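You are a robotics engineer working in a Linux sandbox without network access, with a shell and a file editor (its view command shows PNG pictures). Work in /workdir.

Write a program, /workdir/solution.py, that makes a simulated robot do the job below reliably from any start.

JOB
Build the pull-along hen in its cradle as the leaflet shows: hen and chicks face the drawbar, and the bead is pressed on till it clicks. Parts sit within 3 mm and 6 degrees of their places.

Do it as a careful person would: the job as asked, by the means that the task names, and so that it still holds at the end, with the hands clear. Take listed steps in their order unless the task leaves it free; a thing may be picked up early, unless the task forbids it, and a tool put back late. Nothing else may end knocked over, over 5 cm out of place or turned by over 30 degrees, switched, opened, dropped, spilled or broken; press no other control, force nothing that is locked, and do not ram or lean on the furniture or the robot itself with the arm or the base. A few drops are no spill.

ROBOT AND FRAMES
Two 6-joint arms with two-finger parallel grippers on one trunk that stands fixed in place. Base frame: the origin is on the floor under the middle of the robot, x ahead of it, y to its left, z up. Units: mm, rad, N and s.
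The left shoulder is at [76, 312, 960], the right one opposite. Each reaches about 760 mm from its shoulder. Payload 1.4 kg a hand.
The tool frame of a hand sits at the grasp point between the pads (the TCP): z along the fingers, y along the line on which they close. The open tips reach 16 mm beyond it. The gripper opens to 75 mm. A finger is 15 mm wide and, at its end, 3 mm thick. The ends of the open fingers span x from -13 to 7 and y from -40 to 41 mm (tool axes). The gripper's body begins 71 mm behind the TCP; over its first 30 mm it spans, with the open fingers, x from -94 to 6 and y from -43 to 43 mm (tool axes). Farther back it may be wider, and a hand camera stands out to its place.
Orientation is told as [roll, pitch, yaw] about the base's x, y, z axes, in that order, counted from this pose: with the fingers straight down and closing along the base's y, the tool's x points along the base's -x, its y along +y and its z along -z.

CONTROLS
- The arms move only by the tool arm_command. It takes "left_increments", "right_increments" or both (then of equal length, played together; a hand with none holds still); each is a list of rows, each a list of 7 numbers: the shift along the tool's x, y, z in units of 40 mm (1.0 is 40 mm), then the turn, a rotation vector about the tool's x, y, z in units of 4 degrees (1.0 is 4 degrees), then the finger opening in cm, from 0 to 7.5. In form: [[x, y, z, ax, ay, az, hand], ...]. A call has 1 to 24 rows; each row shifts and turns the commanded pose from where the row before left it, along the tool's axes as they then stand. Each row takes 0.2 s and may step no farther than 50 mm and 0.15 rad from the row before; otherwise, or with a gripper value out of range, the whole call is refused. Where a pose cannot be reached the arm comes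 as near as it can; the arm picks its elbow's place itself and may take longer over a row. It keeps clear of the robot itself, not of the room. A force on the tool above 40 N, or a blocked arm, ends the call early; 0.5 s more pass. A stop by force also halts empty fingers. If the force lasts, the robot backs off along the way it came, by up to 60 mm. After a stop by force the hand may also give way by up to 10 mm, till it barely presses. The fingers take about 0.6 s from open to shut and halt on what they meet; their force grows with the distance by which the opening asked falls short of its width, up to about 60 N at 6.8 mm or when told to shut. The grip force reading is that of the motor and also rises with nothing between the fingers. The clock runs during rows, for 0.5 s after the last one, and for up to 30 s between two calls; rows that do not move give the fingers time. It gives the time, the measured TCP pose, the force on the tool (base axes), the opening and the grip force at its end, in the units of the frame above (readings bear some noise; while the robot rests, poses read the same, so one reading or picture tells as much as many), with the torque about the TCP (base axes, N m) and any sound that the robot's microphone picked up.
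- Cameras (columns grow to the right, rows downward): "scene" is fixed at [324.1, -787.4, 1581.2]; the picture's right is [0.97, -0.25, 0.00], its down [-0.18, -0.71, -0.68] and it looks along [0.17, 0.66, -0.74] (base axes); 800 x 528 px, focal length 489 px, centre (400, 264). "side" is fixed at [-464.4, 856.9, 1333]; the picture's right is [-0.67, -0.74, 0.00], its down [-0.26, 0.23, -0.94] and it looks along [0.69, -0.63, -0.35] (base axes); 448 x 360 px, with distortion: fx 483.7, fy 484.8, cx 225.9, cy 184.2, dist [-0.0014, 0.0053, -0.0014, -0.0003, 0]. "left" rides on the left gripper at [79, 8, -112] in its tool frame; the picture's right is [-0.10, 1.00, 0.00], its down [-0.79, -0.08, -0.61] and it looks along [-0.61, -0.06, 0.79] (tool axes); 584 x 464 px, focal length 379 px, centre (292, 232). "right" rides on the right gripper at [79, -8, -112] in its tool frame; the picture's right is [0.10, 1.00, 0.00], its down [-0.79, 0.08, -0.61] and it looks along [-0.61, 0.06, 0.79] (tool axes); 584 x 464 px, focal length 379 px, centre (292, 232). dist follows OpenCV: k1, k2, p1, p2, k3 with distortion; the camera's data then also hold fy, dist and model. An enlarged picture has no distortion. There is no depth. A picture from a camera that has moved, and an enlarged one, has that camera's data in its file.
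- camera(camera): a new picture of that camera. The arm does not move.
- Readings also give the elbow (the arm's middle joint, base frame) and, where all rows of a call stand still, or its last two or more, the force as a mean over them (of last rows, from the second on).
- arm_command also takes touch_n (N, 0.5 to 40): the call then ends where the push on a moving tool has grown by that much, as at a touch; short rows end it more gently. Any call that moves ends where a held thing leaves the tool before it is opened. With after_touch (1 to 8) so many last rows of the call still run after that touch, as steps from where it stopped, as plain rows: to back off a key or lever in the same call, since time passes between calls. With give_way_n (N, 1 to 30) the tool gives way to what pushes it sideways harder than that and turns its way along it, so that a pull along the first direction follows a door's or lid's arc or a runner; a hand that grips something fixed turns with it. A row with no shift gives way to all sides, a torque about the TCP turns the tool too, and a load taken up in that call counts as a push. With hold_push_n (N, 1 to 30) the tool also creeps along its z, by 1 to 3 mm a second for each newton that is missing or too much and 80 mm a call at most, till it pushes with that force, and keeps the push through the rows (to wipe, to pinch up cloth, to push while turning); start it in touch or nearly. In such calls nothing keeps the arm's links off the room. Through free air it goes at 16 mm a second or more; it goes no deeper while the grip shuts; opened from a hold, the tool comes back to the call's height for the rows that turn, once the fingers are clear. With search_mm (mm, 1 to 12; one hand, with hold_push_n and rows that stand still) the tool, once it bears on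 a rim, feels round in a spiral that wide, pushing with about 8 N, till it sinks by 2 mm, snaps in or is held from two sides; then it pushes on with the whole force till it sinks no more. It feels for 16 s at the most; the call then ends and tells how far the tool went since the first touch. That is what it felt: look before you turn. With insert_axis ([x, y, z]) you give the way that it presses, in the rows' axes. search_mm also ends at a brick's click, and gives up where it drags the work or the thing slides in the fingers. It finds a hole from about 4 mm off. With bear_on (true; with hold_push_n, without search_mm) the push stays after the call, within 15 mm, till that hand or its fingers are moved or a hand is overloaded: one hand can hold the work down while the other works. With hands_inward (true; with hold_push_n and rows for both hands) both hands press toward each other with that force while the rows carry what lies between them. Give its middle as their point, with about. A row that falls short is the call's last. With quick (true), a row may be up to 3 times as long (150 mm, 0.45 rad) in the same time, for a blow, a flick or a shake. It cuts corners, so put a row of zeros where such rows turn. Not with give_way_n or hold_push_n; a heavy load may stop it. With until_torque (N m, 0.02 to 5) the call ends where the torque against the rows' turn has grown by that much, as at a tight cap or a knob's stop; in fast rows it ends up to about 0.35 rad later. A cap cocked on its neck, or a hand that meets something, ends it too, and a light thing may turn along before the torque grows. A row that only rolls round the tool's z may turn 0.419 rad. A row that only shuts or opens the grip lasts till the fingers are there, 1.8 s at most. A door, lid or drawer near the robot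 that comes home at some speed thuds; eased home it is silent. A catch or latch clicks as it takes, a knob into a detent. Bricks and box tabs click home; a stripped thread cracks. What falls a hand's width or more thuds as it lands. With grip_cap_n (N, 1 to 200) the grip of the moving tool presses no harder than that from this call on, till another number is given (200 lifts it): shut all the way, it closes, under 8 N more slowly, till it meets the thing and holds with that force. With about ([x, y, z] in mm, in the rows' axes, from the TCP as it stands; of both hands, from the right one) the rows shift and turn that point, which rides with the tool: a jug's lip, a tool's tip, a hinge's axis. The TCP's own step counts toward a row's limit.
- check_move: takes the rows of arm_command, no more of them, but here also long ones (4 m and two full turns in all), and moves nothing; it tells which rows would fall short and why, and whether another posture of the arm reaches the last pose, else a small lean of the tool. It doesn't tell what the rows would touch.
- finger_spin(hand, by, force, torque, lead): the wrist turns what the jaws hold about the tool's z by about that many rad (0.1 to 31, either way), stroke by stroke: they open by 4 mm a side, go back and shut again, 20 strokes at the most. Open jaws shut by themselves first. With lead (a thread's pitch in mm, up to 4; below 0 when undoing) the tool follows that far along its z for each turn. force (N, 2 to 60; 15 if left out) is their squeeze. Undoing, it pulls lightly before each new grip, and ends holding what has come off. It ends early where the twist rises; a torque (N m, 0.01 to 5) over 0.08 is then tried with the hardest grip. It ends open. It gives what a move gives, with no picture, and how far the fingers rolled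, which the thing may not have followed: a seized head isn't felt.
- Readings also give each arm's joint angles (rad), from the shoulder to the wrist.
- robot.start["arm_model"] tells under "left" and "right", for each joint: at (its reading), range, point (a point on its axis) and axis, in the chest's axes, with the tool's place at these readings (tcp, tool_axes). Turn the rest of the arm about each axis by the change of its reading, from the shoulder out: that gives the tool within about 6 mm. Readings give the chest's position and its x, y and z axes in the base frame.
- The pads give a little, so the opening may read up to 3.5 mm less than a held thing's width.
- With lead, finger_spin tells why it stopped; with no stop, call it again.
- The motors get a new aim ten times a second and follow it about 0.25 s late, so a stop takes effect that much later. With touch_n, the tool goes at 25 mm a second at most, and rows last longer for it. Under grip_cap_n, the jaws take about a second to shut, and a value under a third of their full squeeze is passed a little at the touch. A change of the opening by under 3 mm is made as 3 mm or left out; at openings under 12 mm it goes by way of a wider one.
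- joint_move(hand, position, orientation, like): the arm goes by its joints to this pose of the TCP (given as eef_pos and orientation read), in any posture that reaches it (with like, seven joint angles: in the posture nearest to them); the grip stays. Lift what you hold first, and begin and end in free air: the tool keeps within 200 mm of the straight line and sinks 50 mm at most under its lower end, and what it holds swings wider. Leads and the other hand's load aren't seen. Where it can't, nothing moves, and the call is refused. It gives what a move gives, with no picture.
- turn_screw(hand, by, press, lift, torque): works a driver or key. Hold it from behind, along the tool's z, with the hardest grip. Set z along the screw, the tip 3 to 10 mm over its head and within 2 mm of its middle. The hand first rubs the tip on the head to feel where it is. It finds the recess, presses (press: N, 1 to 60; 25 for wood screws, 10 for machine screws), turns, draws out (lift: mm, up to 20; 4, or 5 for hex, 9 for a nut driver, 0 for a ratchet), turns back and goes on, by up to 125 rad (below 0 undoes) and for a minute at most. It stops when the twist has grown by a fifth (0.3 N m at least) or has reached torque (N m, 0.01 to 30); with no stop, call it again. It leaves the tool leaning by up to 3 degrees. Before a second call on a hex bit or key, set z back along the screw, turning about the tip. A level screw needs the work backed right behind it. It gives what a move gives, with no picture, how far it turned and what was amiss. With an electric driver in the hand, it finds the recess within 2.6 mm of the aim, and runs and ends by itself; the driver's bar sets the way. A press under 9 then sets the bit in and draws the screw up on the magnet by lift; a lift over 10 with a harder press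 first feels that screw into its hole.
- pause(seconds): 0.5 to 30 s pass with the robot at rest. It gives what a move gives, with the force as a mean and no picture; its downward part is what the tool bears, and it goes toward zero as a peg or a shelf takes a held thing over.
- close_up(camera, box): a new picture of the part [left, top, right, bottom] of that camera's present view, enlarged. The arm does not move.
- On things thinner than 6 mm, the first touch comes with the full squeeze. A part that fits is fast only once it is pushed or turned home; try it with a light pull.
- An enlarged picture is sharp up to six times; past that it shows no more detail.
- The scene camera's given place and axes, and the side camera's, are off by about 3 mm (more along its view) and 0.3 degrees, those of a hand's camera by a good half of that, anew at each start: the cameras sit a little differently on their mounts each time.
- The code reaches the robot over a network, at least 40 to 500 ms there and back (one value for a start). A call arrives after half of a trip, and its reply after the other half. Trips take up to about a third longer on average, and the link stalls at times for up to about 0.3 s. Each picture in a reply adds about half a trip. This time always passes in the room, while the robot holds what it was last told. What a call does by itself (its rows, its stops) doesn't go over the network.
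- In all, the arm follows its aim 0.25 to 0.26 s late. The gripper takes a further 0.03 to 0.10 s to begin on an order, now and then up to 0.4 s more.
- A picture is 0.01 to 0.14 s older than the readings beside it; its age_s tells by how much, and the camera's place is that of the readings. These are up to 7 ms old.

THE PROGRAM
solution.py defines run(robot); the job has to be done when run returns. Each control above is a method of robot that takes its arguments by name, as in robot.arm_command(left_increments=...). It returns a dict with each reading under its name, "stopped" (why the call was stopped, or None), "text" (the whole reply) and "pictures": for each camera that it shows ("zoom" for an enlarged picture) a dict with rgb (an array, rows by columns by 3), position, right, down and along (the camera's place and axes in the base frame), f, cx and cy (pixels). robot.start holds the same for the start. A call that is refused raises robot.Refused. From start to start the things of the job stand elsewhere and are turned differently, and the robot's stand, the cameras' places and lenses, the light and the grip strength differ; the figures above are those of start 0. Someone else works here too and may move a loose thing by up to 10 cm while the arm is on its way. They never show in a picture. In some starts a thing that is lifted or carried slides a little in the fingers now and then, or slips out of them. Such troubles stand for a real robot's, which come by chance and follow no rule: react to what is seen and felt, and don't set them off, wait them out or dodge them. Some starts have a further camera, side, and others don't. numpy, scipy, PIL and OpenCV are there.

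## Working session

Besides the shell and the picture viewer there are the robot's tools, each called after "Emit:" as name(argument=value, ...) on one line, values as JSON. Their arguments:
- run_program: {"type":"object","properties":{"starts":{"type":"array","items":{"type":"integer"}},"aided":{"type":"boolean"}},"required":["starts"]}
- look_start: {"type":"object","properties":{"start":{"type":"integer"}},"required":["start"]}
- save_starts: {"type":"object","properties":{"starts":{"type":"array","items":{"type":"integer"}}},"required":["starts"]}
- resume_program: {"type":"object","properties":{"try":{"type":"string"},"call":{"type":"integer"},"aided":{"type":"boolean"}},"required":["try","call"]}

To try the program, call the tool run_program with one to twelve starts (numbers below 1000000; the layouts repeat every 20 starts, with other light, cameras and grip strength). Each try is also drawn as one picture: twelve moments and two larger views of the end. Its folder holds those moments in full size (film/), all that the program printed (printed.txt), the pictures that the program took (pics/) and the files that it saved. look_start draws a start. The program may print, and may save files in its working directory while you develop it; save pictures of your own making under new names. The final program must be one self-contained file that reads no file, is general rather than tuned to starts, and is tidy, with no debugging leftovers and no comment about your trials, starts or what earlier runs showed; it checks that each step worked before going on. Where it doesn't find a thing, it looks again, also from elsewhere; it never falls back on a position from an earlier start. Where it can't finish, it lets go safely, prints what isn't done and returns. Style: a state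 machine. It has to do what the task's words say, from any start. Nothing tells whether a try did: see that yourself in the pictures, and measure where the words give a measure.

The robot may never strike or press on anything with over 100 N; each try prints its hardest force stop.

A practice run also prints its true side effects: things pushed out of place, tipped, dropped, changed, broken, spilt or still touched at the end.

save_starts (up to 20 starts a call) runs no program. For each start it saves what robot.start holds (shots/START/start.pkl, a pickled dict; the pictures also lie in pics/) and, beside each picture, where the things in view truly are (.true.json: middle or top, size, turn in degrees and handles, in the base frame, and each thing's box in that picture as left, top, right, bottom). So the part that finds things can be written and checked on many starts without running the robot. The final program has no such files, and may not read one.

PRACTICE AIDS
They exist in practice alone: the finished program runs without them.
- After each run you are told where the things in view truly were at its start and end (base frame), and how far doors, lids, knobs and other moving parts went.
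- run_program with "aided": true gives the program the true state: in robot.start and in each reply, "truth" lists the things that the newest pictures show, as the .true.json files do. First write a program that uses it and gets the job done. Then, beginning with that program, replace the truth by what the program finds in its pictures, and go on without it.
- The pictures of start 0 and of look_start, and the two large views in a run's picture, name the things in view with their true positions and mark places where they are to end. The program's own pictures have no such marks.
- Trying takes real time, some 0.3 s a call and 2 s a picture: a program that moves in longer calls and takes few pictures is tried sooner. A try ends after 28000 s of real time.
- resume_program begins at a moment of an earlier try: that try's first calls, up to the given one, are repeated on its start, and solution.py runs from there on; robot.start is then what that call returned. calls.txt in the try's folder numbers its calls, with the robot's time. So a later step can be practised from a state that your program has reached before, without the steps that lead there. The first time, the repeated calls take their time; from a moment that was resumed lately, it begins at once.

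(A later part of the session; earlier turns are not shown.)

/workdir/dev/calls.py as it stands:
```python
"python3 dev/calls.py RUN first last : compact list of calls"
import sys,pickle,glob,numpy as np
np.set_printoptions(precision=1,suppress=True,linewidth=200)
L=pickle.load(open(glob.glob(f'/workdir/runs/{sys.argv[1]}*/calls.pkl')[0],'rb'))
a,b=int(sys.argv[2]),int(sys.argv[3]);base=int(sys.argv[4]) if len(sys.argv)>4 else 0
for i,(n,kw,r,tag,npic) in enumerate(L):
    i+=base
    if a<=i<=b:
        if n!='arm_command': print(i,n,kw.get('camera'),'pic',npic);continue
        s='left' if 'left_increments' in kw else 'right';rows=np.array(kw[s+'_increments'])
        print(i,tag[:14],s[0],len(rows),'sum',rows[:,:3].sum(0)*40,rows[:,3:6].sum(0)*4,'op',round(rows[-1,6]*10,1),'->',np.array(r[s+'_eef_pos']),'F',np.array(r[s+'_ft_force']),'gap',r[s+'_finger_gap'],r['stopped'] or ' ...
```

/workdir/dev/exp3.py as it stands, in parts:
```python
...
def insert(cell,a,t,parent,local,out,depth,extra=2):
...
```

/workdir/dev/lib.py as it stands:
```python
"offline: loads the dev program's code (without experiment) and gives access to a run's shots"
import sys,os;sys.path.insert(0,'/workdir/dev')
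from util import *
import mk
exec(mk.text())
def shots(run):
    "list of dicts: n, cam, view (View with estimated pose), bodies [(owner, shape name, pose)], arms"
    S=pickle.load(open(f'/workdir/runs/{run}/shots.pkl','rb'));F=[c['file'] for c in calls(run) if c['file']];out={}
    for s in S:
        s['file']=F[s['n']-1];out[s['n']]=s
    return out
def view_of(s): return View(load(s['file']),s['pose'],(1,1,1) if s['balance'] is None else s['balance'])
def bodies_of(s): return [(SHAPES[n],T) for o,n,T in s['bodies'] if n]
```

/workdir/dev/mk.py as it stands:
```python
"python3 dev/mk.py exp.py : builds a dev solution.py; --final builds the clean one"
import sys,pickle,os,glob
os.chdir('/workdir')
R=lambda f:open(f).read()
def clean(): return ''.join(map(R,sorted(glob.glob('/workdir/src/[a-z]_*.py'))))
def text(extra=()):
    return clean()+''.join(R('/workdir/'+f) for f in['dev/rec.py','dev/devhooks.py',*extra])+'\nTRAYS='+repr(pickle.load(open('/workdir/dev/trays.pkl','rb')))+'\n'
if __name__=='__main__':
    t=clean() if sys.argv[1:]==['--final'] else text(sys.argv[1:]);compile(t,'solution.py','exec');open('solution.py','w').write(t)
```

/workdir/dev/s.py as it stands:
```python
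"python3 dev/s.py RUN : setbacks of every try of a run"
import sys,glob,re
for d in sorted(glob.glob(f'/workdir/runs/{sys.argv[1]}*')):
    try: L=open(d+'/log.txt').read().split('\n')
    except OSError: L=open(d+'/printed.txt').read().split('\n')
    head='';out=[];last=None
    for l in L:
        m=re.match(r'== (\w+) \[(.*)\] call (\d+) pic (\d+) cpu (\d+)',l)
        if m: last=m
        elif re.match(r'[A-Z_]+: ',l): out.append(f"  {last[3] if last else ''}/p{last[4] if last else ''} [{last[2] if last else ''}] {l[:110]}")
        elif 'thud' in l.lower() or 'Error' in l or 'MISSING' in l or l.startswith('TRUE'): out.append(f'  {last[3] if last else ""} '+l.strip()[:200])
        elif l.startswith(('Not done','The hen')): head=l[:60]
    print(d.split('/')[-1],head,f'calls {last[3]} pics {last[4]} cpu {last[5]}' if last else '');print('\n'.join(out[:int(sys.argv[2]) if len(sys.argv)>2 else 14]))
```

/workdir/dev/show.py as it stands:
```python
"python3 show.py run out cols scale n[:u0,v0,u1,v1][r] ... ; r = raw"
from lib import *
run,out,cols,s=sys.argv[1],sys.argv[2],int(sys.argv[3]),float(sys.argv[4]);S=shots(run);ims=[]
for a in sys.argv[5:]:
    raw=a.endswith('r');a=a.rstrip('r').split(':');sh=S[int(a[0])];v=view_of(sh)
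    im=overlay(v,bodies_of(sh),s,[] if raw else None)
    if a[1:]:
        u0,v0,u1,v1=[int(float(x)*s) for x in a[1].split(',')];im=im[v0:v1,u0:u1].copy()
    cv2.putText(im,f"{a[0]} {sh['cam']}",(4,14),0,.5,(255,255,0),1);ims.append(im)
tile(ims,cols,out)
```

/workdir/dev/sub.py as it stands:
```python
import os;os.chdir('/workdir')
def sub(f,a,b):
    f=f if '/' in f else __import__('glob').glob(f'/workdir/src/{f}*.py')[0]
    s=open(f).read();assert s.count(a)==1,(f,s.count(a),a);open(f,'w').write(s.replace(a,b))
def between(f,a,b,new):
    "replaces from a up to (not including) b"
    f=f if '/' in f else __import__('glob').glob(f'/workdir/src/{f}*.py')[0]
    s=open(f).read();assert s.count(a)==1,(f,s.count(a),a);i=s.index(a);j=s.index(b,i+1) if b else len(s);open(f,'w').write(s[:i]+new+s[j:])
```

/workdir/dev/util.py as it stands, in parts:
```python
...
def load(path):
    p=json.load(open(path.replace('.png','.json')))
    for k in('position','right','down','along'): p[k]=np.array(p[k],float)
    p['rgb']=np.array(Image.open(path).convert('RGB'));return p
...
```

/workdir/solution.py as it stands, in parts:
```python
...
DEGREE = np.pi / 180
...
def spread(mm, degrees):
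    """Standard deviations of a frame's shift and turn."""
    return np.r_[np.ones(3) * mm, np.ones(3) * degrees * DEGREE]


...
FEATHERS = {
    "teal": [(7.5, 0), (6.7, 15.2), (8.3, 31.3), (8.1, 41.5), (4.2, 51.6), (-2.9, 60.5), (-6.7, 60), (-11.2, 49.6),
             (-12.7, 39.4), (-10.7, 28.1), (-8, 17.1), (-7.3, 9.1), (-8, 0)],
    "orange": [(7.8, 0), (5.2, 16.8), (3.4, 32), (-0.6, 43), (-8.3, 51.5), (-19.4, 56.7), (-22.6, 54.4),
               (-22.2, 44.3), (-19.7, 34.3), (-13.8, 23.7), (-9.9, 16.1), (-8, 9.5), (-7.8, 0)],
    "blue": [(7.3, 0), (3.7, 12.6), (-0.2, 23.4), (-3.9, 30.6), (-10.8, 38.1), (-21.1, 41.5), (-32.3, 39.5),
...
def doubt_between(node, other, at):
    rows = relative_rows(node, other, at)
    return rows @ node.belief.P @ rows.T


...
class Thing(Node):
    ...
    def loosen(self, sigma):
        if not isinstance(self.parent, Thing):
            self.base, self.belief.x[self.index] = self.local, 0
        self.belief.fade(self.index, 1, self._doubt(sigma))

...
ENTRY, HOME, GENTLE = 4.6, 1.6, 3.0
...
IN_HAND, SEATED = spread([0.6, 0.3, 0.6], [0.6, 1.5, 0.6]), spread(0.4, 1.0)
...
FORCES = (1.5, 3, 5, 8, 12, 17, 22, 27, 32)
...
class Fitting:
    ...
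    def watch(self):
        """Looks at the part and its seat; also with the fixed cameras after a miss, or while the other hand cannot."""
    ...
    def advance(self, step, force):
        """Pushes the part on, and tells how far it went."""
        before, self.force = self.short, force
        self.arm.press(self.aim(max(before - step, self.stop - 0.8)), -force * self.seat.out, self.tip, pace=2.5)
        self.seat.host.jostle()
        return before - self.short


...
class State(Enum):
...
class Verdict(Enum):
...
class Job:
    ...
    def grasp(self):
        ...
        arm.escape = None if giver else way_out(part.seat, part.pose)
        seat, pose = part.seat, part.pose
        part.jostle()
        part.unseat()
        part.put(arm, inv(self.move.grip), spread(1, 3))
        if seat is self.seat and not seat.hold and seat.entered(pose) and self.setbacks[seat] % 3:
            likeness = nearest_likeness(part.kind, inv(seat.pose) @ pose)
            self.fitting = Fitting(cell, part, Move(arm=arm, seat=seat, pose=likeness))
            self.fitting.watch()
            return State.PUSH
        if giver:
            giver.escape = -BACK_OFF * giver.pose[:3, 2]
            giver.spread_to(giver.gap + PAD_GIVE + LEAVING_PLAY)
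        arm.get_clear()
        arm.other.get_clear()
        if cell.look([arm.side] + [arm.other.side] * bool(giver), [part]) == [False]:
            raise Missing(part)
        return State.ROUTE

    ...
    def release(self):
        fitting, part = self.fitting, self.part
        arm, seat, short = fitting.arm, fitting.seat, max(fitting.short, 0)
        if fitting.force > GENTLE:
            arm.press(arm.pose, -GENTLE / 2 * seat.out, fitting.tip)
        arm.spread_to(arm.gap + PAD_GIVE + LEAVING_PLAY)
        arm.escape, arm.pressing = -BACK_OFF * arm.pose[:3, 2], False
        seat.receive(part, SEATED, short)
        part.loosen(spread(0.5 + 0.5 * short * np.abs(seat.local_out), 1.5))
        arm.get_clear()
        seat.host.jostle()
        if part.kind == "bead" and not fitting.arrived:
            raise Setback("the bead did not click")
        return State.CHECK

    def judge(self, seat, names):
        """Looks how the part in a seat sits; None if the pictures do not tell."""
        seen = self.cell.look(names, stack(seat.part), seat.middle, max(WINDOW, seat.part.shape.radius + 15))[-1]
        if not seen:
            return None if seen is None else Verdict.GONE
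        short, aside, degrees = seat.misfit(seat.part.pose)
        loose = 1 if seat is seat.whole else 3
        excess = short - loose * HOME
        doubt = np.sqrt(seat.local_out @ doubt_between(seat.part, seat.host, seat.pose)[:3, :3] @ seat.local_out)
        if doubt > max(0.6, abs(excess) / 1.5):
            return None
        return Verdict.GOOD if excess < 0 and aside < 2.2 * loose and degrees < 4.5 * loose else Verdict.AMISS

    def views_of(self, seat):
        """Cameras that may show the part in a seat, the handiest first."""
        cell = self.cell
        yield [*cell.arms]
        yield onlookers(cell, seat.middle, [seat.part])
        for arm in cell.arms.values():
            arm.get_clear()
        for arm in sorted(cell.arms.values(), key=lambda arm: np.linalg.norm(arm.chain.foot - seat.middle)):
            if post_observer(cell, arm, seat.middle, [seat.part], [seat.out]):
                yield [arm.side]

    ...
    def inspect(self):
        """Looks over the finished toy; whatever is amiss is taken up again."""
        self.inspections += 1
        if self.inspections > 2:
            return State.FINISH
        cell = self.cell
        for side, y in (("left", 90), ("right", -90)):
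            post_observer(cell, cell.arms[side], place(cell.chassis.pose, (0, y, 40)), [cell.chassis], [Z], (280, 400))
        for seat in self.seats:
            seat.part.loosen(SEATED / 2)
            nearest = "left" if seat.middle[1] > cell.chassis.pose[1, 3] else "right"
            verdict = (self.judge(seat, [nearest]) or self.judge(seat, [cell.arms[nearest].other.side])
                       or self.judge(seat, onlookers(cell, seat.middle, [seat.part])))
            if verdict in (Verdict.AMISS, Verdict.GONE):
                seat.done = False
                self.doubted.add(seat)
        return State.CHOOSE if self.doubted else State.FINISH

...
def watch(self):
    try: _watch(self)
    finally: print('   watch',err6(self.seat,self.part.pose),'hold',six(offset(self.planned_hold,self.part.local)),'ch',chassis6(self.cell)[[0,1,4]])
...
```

```bash
cd /workdir; python3 dev/calls.py 036_start11 606 613 | cut -c1-150; python3 dev/calls.py 036_start11 621 628 | cut -c1-150; grep -h -A3 "> hen .* grip" runs/03*/log.txt | grep -o "> hen.*\|in hand.*" | tr -s ' ' | cut -c1-90; cd dev; python3 show.py 036_start11 /tmp/a.png 2 0.8 185 186 188 189
```

```text
606 grasp hen r 3 sum [0.  0.  9.8] [ 0.1 -0.2  0.1] op 43.0 -> [ 577.6 -485.5  831.4] F [-4.3  1.6  1.7] gap 43.2 
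607 grasp hen r 3 sum [2.8 0.  8.5] [0.1 0.6 0.2] op 43.0 -> [ 583.  -487.7  825.7] F [-4.4  2.3 -0.3] gap 43.2 
608 grasp hen r 2 sum [-1.2  0.6  3.5] [-0.2 -0.4 -0.3] op 43.0 -> [ 585.6 -487.7  823.9] F [ 0.4 -0.4  0.3] gap 43.2 
609 grasp hen r 1 sum [0. 0. 0.] [0. 0. 0.] op 0.0 -> [ 585.6 -487.4  823.5] F [-1.   0.   2.4] gap 32.0 
610 grasp hen r 2 sum [0. 0. 0.] [0. 0. 0.] op 0.0 -> [ 585.6 -487.4  823.5] F [-0.5  0.9  2.3] gap 32.0 
611 grasp hen r 6 sum [-17.7  -2.8 -17.4] [ 0.2 -0.1  0.2] op 0.0 -> [ 584.4 -489.2  844.4] F [ 4.8 -0.5 -0.2] gap 0.0 stopped in row 6 (right hand): 
612 camera right pic 186
613 reach hen r 5 sum [-59.6  -3.1 -58. ] [0.1 0.1 0.2] op 0.0 -> [ 582.7 -488.1  927.6] F [ 0.5 -0.1 -2.4] gap 0.0 
621 grasp hen r 3 sum [2.2 1.1 8.8] [-0.1  0.4  0.2] op 43.0 -> [ 580.4 -487.2  823.4] F [-3.1  1.3  2.3] gap 42.5 
622 grasp hen r 2 sum [-1.6  0.4  2.9] [ 0.  -0.4  0. ] op 43.0 -> [ 582.2 -487.5  823.1] F [-4.   0.7  1.7] gap 42.5 
623 grasp hen r 2 sum [-0.2 -0.  -1.2] [ 0.2 -0.  -0.1] op 43.0 -> [ 582.5 -487.   823.5] F [ 1.  -0.6 -0.4] gap 42.5 
624 grasp hen r 1 sum [0. 0. 0.] [0. 0. 0.] op 0.0 -> [ 582.2 -486.6  823.2] F [ 0.4 -0.3  1. ] gap 32.0 
625 grasp hen r 2 sum [0. 0. 0.] [0. 0. 0.] op 0.0 -> [ 582.2 -486.7  823.2] F [ 0.6  0.1 -0.2] gap 32.0 
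626 grasp hen r 5 sum [-20.5  -2.  -11.4] [-0.1 -0.1  0. ] op 0.0 -> [ 581.6 -487.3  846. ] F [-0.2  0.  -2.9] gap 0.0 stopped in row 5 (right hand): 
627 camera right pic 189
628 reach hen r 5 sum [-70.8  -3.6 -43. ] [0.1 0.1 0.2] op 0.0 -> [ 580.1 -488.9  928.5] F [ 1.  -0.9 -2.5] gap 0.0 
> hen right cost 3.5 grip w 33.0 dir [ 0.71 0.03 -0.71]
> hen right cost 3.5 grip w 33.0 dir [ 0.71 -0.04 -0.71]
> hen right cost 3.5 grip w 33.0 dir [ 0.7 0.09 -0.71]
> hen right cost 3.7 grip w 33.0 dir [ 0.78 0.01 -0.63]
> hen right cost 3.5 grip w 33.0 dir [ 0.71 0.01 -0.71]
> hen right cost 3.5 grip w 33.0 dir [ 0.7 -0.13 -0.71]
> hen right cost 5.7 grip w 33.0 dir [ 0.83 -0.16 -0.54]
> hen right cost 6.7 grip w 53.4 dir [ 0.66 -0.13 -0.74]
> hen right cost 3.6 grip w 33.0 dir [ 0.63 0.32 -0.71]
> hen right cost 3.7 grip w 33.0 dir [ 0.78 0.01 -0.63]
> hen right cost 3.4 grip w 33.0 dir [ 0.71 -0.02 -0.71]
```

View /tmp/a.png

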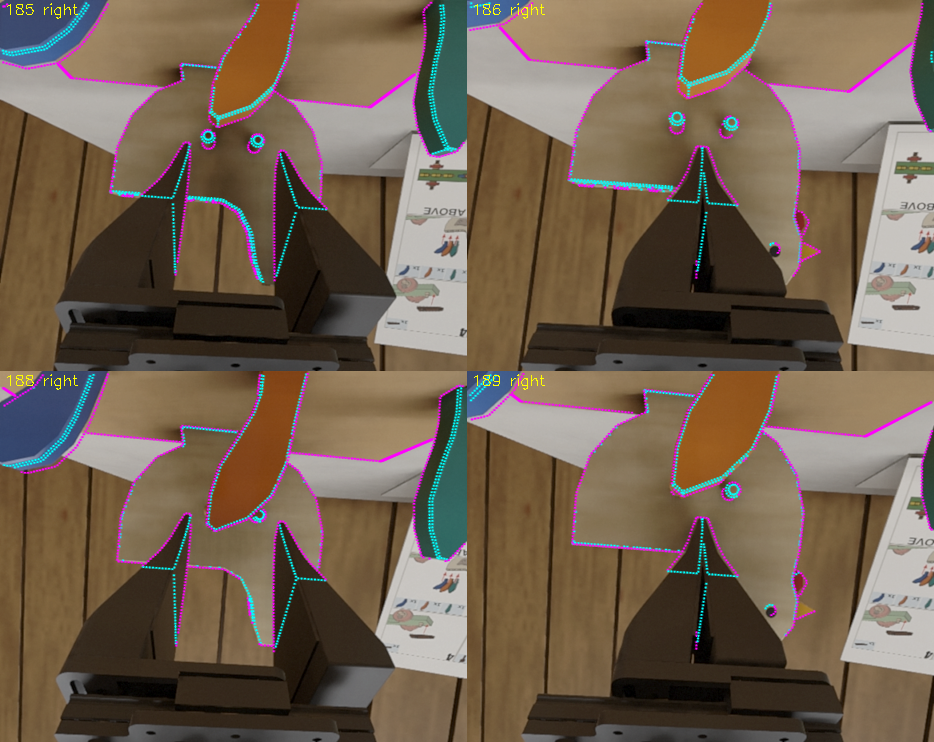

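```bash
cd /workdir; for r in 036_start11 036_start9 035_start7; do echo $r; grep -h "put teal\|judge teal\|put orange\|judge hen" runs/$r/log.txt | tr -s ' ' | cut -c1-110; grep -a -o "[a-z ]*\(feather\|hen\|comb\|chick\|wing\)[^;]*turned[^;]*" runs/$r/printed.txt | tail -3 | cut -c1-150; done; grep -h "put .*2\.5" runs/03[56]*/log.txt | awk '{print $2,$3}' | sort | uniq -c | sort -rn | head
```

```text
036_start11
 judge hen left right GOOD [-0.24 0.14 0.01 -0.06 -0.04 0.2 ]
 -> orange feather right cost 4.5 put orange feather [ 0. 0. 0. -2.5 0. 0. ]
 -> teal feather right cost 2.2 put teal feather [0. 0. 0. 0. 0. 0.]
 judge teal feather left right GOOD [-0.05 -0.29 -0.42 0.17 -0.19 0.06]
 judge hen left GOOD [ 0.26 -0.11 -0.28 0. 0. 0.13]
 judge teal feather left GOOD [ 0.03 -0.05 -0.43 0.07 -0.51 -0.24]
036_start9
 judge hen left right GOOD [-0.14 -0.17 -0.04 -0.13 -0.06 0.09]
 -> orange feather right cost 5.4 put orange feather [0. 0. 0. 0. 0. 0.]
 -> teal feather right cost 6.1 put teal feather [0. 0. 0. 0. 0. 0.]
 -> teal feather right cost 11.4 put teal feather [ 0. 0. 0. 0. -0. -2.5]
 -> teal feather right cost 11.0 put teal feather [0. 0. 0. 0. 0. 0.]
 judge teal feather left right GOOD [ 0.05 -0.29 -0.43 0.18 -0.31 -0.85]
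 judge hen left GOOD [-0.52 0.14 0.01 0.06 0.01 0.51]
 judge teal feather left GOOD [-0.04 0.15 -0.55 -0.02 -0.63 -0.63]
035_start7
 judge hen left right GOOD [ 0.23 0.17 0.03 0. -0.11 -0.42]
 -> orange feather right cost 1.3 put orange feather [0. 0. 0. 0. 0. 0.]
 -> orange feather right cost 1.2 put orange feather [0. 0. 0. 0. 0. 0.]
 -> teal feather right cost 3.9 put teal feather [0. 0. 0. 0. 0. 0.]
 -> teal feather right cost 8.0 put teal feather [ 0. 0. 0. -0. -2.5 0. ]
 -> teal feather right cost 5.9 put teal feather [0. 0. 0. 0. 0. 0.]
 -> teal feather right cost 10.2 put teal feather [ 0. 0. 0. 0. -2.5 0. ]
 judge teal feather left right AMISS [ 1.36 -0.25 -0.75 1.36 4.9 0.33]
 judge teal feather scene GOOD [ 0.64 -0.14 -0.9 0.89 -0.25 0.58]
 judge hen left GOOD [-0.71 0.14 0.04 0.07 -0.04 1.05]
 judge teal feather left GOOD [ 0.51 -0.23 -0.74 0.46 -0.24 0.61]
     14 right wing
      3 teal feather
      1 orange feather
      1 front right
      1 front left
```

```bash
cd /workdir/dev; python3 - <<'EOF'
from lib import *
S=shots('036_start11');print([(n,s['cam']) for n,s in S.items() if n>355])
EOF
grep -n "== inspect" -A60 ../runs/036_start11/log.txt | grep -v "#" | tr -s ' ' | cut -c1-100 | head -30; ls ../runs/036_start11/film; grep -h "teal" ../shots/11/pics/*scene.true.json | head -3; python3 -c "
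import json,glob
for f in glob.glob('/workdir/shots/11/**/*.true.json',recursive=True)[:4]:
    d=json.load(open(f));d=d if isinstance(d,list) else d.get('things',d)
    print([t for t in d if 'teal' in str(t)])"
```

```text
[(356, 'right'), (357, 'left'), (358, 'left'), (359, 'right'), (360, 'left'), (361, 'scene'), (362, 'side'), (363, 'right'), (364, 'left'), (365, 'right'), (366, 'scene'), (367, 'side'), (368, 'left'), (369, 'left'), (370, 'left'), (371, 'left'), (372, 'left'), (373, 'right'), (374, 'side'), (375, 'left'), (376, 'left'), (377, 'left'), (378, 'left'), (379, 'left'), (380, 'right'), (381, 'right'), (382, 'right'), (383, 'right')]
1514:== inspect [] call 1120 pic 352 cpu 262
1518- judge rear right wheel right None [-0.33 0.03 -0.49 0.32 -0.45 1.74]
1519- judge rear right wheel left None [-0.33 0.03 -0.49 0.32 -0.45 1.74]
1524- judge rear right wheel scene side GOOD [-0.01 0.04 -0.73 0.18 -0.04 0.35]
1527- judge rear left wheel right GOOD [-0.42 -0.29 -0.48 -0.52 0. 0.16]
1530- judge front right wheel left GOOD [ 0.54 -0.17 -0.73 0.41 -0.37 -0.16]
1533- judge front left wheel left GOOD [-0.33 0.11 -1.03 0.4 0.17 0.3 ]
1535- judge rear right linchpin right None [-0.08 0.02 -0.21 0.65 0.25 -0.04]
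1537- judge rear right linchpin left None [-0.08 0.02 -0.21 0.65 0.25 -0.04]
1542- judge rear right linchpin scene side GOOD [ 0.05 0.04 -0.37 0.36 0.24 -0.09]
1545- judge rear left linchpin right GOOD [ 0.01 0.16 0.04 0.88 -1.1 -0.03]
1547- judge front right linchpin left None [-0.13 -0.21 0.3 1.21 -0.29 -0. ]
1549- judge front right linchpin right None [-0.13 -0.21 0.3 1.21 -0.29 -0. ]
1554- judge front right linchpin scene side GOOD [-0.18 -0.06 -0.25 1.82 -0.22 0.02]
1557- judge front left linchpin left GOOD [ 0.08 -0.38 0.07 0.25 -0.18 0.01]
1560- judge drawbar left GOOD [-0.27 -0.67 0.17 0.15 0.23 -0.07]
1563- judge bead left GOOD [-0.16 0. -0.03 0.15 0.42 0.08]
1566- judge hen left GOOD [ 0.26 -0.11 -0.28 0. 0. 0.13]
1569- judge right wing left None [ 0.05 -0.43 -0.83 -0.73 -0.07 0.06]
1572- judge right wing right None [ 0.05 -0.43 -0.83 -0.74 -0.07 0.06]
00_0s.png
01_58s.png
02_95s.png
03_160s.png
04_259s.png
05_410s.png
06_568s.png
07_782s.png
08_966s.png
09_1196s.png
10_1398s.png
11_1694s.png
{"time_s": 0.0, "things": [{"name": "red wheel", "centre": [634.0, 327.0, 773.0], "size": [54.0, 24.0, 54.0], "yaw": -97.0, "tilt": 0, "foot_top_z": [746.0, 800.0], "box": [147, 348, 184, 377]}, {"name": "walnut linchpin", "centre": [563.0, 361.0, 763.0], "size": [13.0, 13.0, 35.0], "yaw": -97.0, "tilt": 0, "foot_top_z": [746.0, 781.0], "box": [164, 403, 175, 414]}, {"name": "red wheel", "centre": [623.0, 234.0, 773.0], "size": [54.0, 24.0, 54.0], "yaw": -97.0, "tilt": 0, "foot_top_z": [746.0, 800.0], "box": [203, 319, 238, 347]}, {"name": "walnut linchpin", "centre": [557.0, 313.0, 763.0], "size": [13.0, 13.0, 35.0], "yaw": -97.0, "tilt": 0, "foot_top_z": [746.0, 781.0], "box": [194, 387, 204, 398]}, {"name": "red wheel", "centre": [704.0, 318.0, 773.0], "size": [54.0, 24.0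, 54.0], "yaw": -97.0, "tilt": 0, "foot_top_z": [746.0, 800.0], "box": [131, 315, 167, 343]}, {"name": "walnut linchpin", "centre": [551.0, 266.0, 763.0], "size": [13.0, 13.0, 35.0], "yaw": -97.0, "tilt": 0, "foot_top_z": [746.0, 781.0], "box": [222, 371, 232, 382]}, {"name": "red wheel", "centre": [692.0, 225.0, 773.0], "size": [54.0, 24.0, 54.0], "yaw": -97.0, "tilt": 0, "foot_top_z": [746.0, 800.0], "box": [185, 288, 219, 316]}, {"name": "walnut linchpin", "centre": [545.0, 218.0, 763.0], "size": [13.0, 13.0, 35.0], "yaw": -97.0, "tilt": 0, "foot_top_z": [746.0, 781.0], "box": [250, 356, 260, 367]}, {"name": "walnut drawbar", "centre": [474.0, 223.0, 745.0], "size": [70.0, 28.0, 10.0], "yaw": -76.0, "tilt": 0, "foot_top_z": [740.0, 750.0], "box": [263, 380, 302, 422]}, {"name": "wooden hen", "centre": [612.0, -488.0, 816.0], "size": [132.0, 50.0, 138.0], "yaw": -100.0, "tilt": 0, "foot_top_z": [747.0, 885.0], "box": [512, 85, 570, 138]}, {"name": "walnut wing", "centre": [465.0, -458.0, 764.0], "size": [58.0, 10.0, 37.0], "yaw": -100.0, "tilt": 0, "foot_top_z": [746.0, 783.0], "box": [565, 169, 594, 190]}, {"name": "walnut wing", "centre": [451.0, -533.0, 764.0], "size": [58.0, 10.0, 37.0], "yaw": -100.0, "tilt": 0, "foot_top_z": [746.0, 783.0], "box": [597, 154, 625, 175]}, {"name": "red comb", "centre": [477.0, -393.0, 768.0], "size": [38.0, 10.0, 35.0], "yaw": -100.0, "tilt": 0, "foot_top_z": [751.0, 786.0], "box": [541, 185, 561, 200]}, {"name": "teal tail feather", "centre": [552.0, -401.0, 786.0], "size": [21.0, 10.0, 75.0], "yaw": -100.0, "tilt": 0, "foot_top_z": [748.0, 823.0], "box": [519, 146, 534, 173]}, {"name": "orange tail feather", "centre": [539.0, -473.0, 784.0], "size": [31.0, 10.0, 71.0], "yaw": -100.0, "tilt": 0, "foot_top_z": [748.0, 819.0], "box":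 [548, 131, 568, 160]}, {"name": "blue tail feather", "centre": [525.0, -546.0, 776.0], "size": [41.0, 10.0, 56.0], "yaw": -100.0, "tilt": 3, "foot_top_z": [747.0, 805.0], "box": [576, 123, 599, 147]}]}
[{'name': 'teal tail feather', 'centre': [552.0, -401.0, 786.0], 'size': [21.0, 10.0, 75.0], 'yaw': -100.0, 'tilt': 0, 'foot_top_z': [748.0, 823.0], 'box': [146, 128, 151, 148]}]
[{'name': 'teal tail feather', 'centre': [552.0, -401.0, 786.0], 'size': [21.0, 10.0, 75.0], 'yaw': -100.0, 'tilt': 0, 'foot_top_z': [748.0, 823.0], 'box': [519, 146, 534, 173]}]
[{'name': 'teal tail feather', 'centre': [552.0, -401.0, 786.0], 'size': [21.0, 10.0, 75.0], 'yaw': -100.0, 'tilt': 0, 'foot_top_z': [748.0, 823.0], 'box': [309, 296, 328, 339]}]
[{'name': 'teal tail feather', 'centre': [552.0, -401.0, 786.0], 'size': [21.0, 10.0, 75.0], 'yaw': -100.0, 'tilt': 0, 'foot_top_z': [748.0, 823.0]}]
```

```bash
cd /workdir; python3 - <<'EOF'
import sys;sys.path.insert(0,'dev')
from sub import *
sub('m_','''        part.loosen(spread(0.5 + 0.5 * short * np.abs(seat.local_out), 1.5))''','''        part.loosen(spread(0.5 + 0.5 * short * np.abs(seat.local_out), 1.5 + 2.5 * np.abs(seat.local_out)))''')
between('m_','''        loose = 1 if seat is seat.whole else 3''','''    def views_of''','''        loose = 1 if seat is seat.whole else 3
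        excess, doubt = short - loose * HOME, doubt_between(seat.part, seat.host, seat.pose)
        depth_doubt, turn_doubt = (np.sqrt(seat.local_out @ doubt[k:k + 3, k:k + 3] @ seat.local_out) for k in (0, 3))
        if depth_doubt > max(0.6, abs(excess) / 1.5) or seat.kind in FEATHERS and turn_doubt > 1.5 * DEGREE:
            return None
        return Verdict.GOOD if excess < 0 and aside < 2.2 * loose and degrees < 4.5 * loose else Verdict.AMISS

''')
sub('m_','''            self.fitting.watch()
            return State.PUSH
''','''            self.fitting.watch()
            self.fitting.advance(0.0, FORCES[0])
            return State.PUSH
''')
sub('m_','''            seat.part.loosen(SEATED / 2)
''','''            seat.part.loosen(SEATED / 2 + spread(0, 2.0 * np.abs(seat.local_out)))
''')
EOF
grep -n "def spread" -A4 src/*.py; grep -n "def doubt_between" -A8 src/*.py; grep CHECKP runs/036_start9/log.txt | tail -8 | tr '\n' ';'; dev/res 036_start24 665 "DEV['stop']=3;DEV['until']='comb'"; grep -c . solution.py
```

```text
src/a_math.py:97:def spread(mm, degrees):
src/a_math.py-98-    """Standard deviations of a frame's shift and turn."""
src/a_math.py-99-    return np.r_[np.ones(3) * mm, np.ones(3) * degrees * DEGREE]
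src/a_math.py-100-
src/a_math.py-101-
--
src/g_arm.py:183:    def spread_to(self, opening):
src/g_arm.py-184-        self.opening = float(np.clip(opening, 0, WIDE_OPEN))
src/g_arm.py-185-        self._send([np.zeros(6)], grip_cap_n=200)
src/g_arm.py-186-
src/g_arm.py-187-    def shut(self, force):
src/f_belief.py:62:def doubt_between(node, other, at):
src/f_belief.py-63-    rows = relative_rows(node, other, at)
src/f_belief.py-64-    return rows @ node.belief.P @ rows.T
CHECKPOINT 784 blue feather;CHECKPOINT 820 orange feather;CHECKPOINT 870 teal feather;CHECKPOINT 1099 comb;CHECKPOINT 1140 first chick;CHECKPOINT 1175 second chick;CHECKPOINT 1212 third chick;CHECKPOINT 1245 end;2562
```

Emit:
resume_program(try="036_start24", call=665, aided=true)

```text
start 24: the program ran to its end; ended at 1386 s after 194 calls; force stops 0; side effects: none; picture: runs/040_start24/film.png
truly, at the start (base frame, mm): red wheel middle [633.0, 260.0, 773.0], turned -113.0 degrees; walnut linchpin middle [573.0, 312.0, 763.0], turned -113.0 degrees; red wheel middle [595.0, 173.0, 773.0], turned -113.0 degrees; walnut linchpin middle [555.0, 268.0, 763.0], turned -113.0 degrees; red wheel middle [697.0, 232.0, 773.0], turned -113.0 degrees; walnut linchpin middle [536.0, 224.0, 763.0], turned -113.0 degrees; red wheel middle [660.0, 146.0, 773.0], turned -113.0 degrees; walnut linchpin middle [517.0, 180.0, 763.0], turned -113.0 degrees; walnut drawbar middle [423.0, 296.0, 745.0], turned -55.0 degrees; wooden hen middle [611.0, -393.0, 816.0], turned -63.0 degrees; walnut wing middle [477.0, -460.0, 764.0], turned -63.0 degrees; walnut wing middle [512.0, -527.0, 764.0], turned -63.0 degrees; red comb middle [447.0, -401.0, 768.0], turned -63.0 degrees; teal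 tail feather middle [510.0, -361.0, 786.0], turned -63.0 degrees; orange tail feather middle [544.0, -426.0, 784.0], turned -63.0 degrees; blue tail feather middle [578.0, -492.0, 776.0], turned -63.0 degrees
truly, at the end (base frame, mm): red wheel middle [591.0, 8.0, 785.0], turned -90.0 degrees; walnut linchpin middle [613.0, 8.0, 791.0], turned -113.0 degrees; red wheel middle [507.0, -207.0, 785.0], turned -90.0 degrees; walnut linchpin middle [488.0, 9.0, 791.0], turned -112.0 degrees; red wheel middle [509.0, 8.0, 785.0], turned -90.0 degrees; walnut linchpin middle [486.0, -208.0, 791.0], turned -157.0 degrees; red wheel middle [590.0, -208.0, 785.0], turned -90.0 degrees; walnut linchpin middle [611.0, -209.0, 791.0], turned -160.0 degrees; walnut drawbar middle [551.0, 75.0, 802.0], turned -90.0 degrees; wooden hen middle [551.0, -27.0, 850.0], turned -90.0 degrees; walnut wing middle [566.0, -31.0, 843.0], turned -90.0 degrees; walnut wing middle [535.0, -31.0, 843.0], turned -90.0 degrees; red comb middle [598.0, -360.0, 769.0], turned -17.0 degrees; teal tail feather middle [615.0, -287.0, 786.0], turned -17.0 degrees; orange tail feather middle [704.0, -313.0, 775.0], turned -48.0 degrees; blue tail feather middle [845.0, -562.0, 745.0], turned -79.0 degrees
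```

```bash
cd /workdir; python3 dev/s.py 040_start24; dev/v 040_start24 665 2000 | grep -v "^= [cgrl]" | cut -c1-150 | tail -50
```

```text
040_start24 Not done: blue feather, orange feather, teal feather, comb,  calls 859 pics 55 cpu 71
  831/p42 [blue feather] APPROACH: the right arm was stopped: stopped in row 9 (right hand): the held thing left the tool; the commande
  832/p42 [blue feather] SEARCH: the blue is nowhere to be seen
 -> right wing right cost 25.0 grip w 9.8 dir [0 0 -1.]
 in hand [0 0.1 0.8 -2.1 -1.2 -0.1] gap 9.5 width 9.8
 -> right wing left cost 23.8 grip w 38.1 dir [0.5 -0.8 -0.2] MEET
 in hand [-0.2 -0.2 0 -2.2 0.3 -0.8] gap 37.2 width 38.1
 -> right wing left cost 18.6 put right wing [8. 0 0 0 -2.5 0]
= approach 697 p9
 watch [34.2 -8.8 12.1 4.7 -6.1 6.8] hold [0.9 -0.4 0 1.1 -0.2 2.2] ch [-0.3 0.7 0]
 watch [21.4 2.7 -3.4 0 -2.6 0.5] hold [1.1 -0.5 -0.3 1.3 -0.2 2.4] ch [-0.7 0.9 0]
 bear right 26.0 miss [-2.6 -1.0 -1.4] z 793.7 dir [0.1 0 -0.9]
 watch [21.5 2.8 -3.1 0.1 -2.6 0.4] hold [1.2 -0.4 -0.3 1.3 -0.2 2.4] ch [-0.6 0.8 0]
= enter 714 p14
 advance F 2.0 -> [10.9 1.3 1.6 0.2 -3. 0.1] read [-6.1 0 0]
 watch [14.8 3.0 0.5 0.2 0.6 0.3] hold [1.2 -0.3 -0.3 1.3 -0.2 2.4] ch [-0.9 0.1 0]
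 advance F 2.0 -> [4.2 0.5 -0.6 0.3 -2.2 -0.5] read [-8.5 2.3 -2.7]
 watch [3.5 -0.3 0.4 0.4 -1.0 -0.6] hold [1.2 -0.3 -0.3 1.3 -0.2 2.4] ch [-0.4 0.4 0]
= push 728 p16
 watch [3.5 -0.2 0.4 0.4 -1.0 -0.6] hold [1.2 -0.3 -0.3 1.3 -0.2 2.4] ch [-0.4 0.4 0]
= squeeze 731 p17
 judge right wing left right GOOD [0 -0.3 -0.4 -0.3 0 0.1]
 -> left wing right cost 16.0 grip w 9.8 dir [0.3 -0.6 -0.6]
 in hand [-1.0 0.1 -0.3 0.3 -1.1 -0.3] gap 9.5 width 9.8
 -> left wing left cost 14.4 grip w 38.1 dir [0.8 0.4 0] MEET
 in hand [1.2 0 -0.6 0 -0.3 -0.1] gap 37.0 width 38.1
 -> left wing left cost 2.5 put left wing [0 0 0 0 0 0]
= approach 779 p28
 watch [-41.4 -0.5 -0.9 0 0.3 -0.6] hold [0.8 -0.7 -0.1 0 0.1 -0.6] ch [0.9 0.8 0]
 watch [-18.7 1.4 0.8 -0.3 -0.1 0.4] hold [1.0 -0.7 -0.2 0 0.1 -0.4] ch [0.9 0.7 0]
 bear right 26.0 miss [-0.9 0.5 -0.7] z 795.6 dir [0.1 0.1 -0.9]
 watch [-18.9 1.8 0.9 -0.3 -0.4 0.5] hold [0.6 -0.5 -0.1 0 0 -0.4] ch [-0.1 0.4 0]
= enter 799 p34
 advance F 2.0 -> [-9.9 -0.7 0.5 -0.1 -0.3 -0.3] read [-2.2 1.9 3.]
 watch [-11.1 -0.1 0.5 -0.4 -1.5 -0.6] hold [0.7 -0.5 -0.1 0 0 -0.3] ch [-0.1 0.4 0]
= push 807 p36
 advance F 1.5 -> [-5.3 0.6 1.5 0.1 0.1 -0.1] read [0.2 -0.8 0.5]
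 advance F 1.5 -> [-0.4 -0.4 -0.3 0.2 0.4 -0.3] read [-2.6 2. 2.1]
 watch [-0.4 -0.3 0.2 0 1.0 0] hold [0.8 -0.6 -0.1 0 0 -0.2] ch [-0.1 0.4 0]
 judge left wing left right GOOD [-1.0 0.2 -0.5 0.2 0 0.2]
 -> blue feather right cost 5.2 grip w 29.9 dir [0.5 0.4 -0.7]
 in hand [0 0.2 -0.1 -3.4 0.1 2.0] gap 22.9 width 29.9
 -> blue feather right cost 0.4 put blue feather [0 0 0 0 0 0]
= approach 831 p42
APPROACH: the right arm was stopped: stopped in row 9 (right hand): the held thing left the tool; the commanded pose is now the measured one
= search 832 p42
SEARCH: the blue is nowhere to be seen
Not done: blue feather, orange feather, teal feather, comb, first chick, second chick, third chick
```

View /workdir/runs/040_start24/film.png

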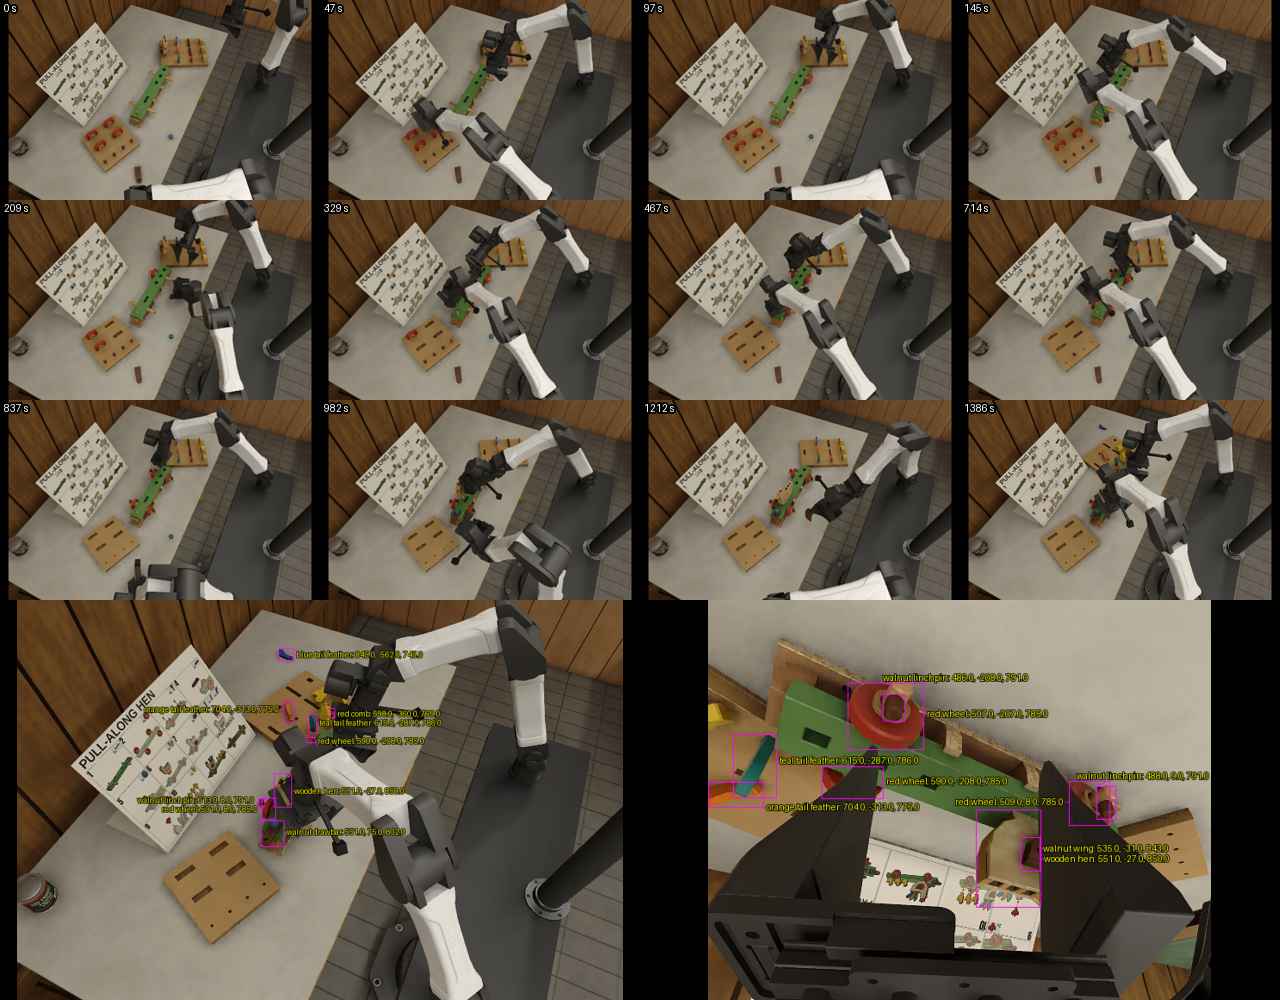

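```bash
cd /workdir; ls; ls runs | tail -20; wc -l src/*.py; dev/v 040_start24 800 859 | cut -c1-220 | head -100
```

```text
build.sh
dev
mont.py
params.pkl
pics
runs
shots
solution.py
src
start0
029_start3
030_start3
031_start3
032_start3
033_start3
034_start0
034_start1
034_start2
034_start8
035_start4
035_start5
035_start6
035_start7
036_start10
036_start11
036_start24
036_start25
036_start26
036_start9
040_start24
   105 src/a_math.py
    76 src/b_kin.py
   135 src/c_shape.py
   151 src/d_parts.py
   350 src/e_vision.py
    64 src/f_belief.py
   190 src/g_arm.py
   201 src/h_cell.py
   134 src/i_find.py
   276 src/i_plan.py
   345 src/j_route.py
   243 src/k_travel.py
    72 src/l_search.py
   564 src/m_job.py
  2906 total
= push 807 p36
 advance F 1.5 -> [-5.3 0.6 1.5 0.1 0.1 -0.1] read [0.2 -0.8 0.5]
 advance F 1.5 -> [-0.4 -0.4 -0.3 0.2 0.4 -0.3] read [-2.6 2. 2.1]
 watch [-0.4 -0.3 0.2 0 1.0 0] hold [0.8 -0.6 -0.1 0 0 -0.2] ch [-0.1 0.4 0]
= release 811 p38
= check 813 p38
 judge left wing left right GOOD [-1.0 0.2 -0.5 0.2 0 0.2]
= choose 816 p39
 -> blue feather right cost 5.2 grip w 29.9 dir [0.5 0.4 -0.7]
= reach 816 p39
= grasp 820 p40
 in hand [0 0.2 -0.1 -3.4 0.1 2.0] gap 22.9 width 29.9
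= route 831 p42
 -> blue feather right cost 0.4 put blue feather [0 0 0 0 0 0]
= approach 831 p42
APPROACH: the right arm was stopped: stopped in row 9 (right hand): the held thing left the tool; the commanded pose is now the measured one
= recover 832 p42
= search 832 p42
SEARCH: the blue is nowhere to be seen
= recover 859 p55
Not done: blue feather, orange feather, teal feather, comb, first chick, second chick, third chick
```

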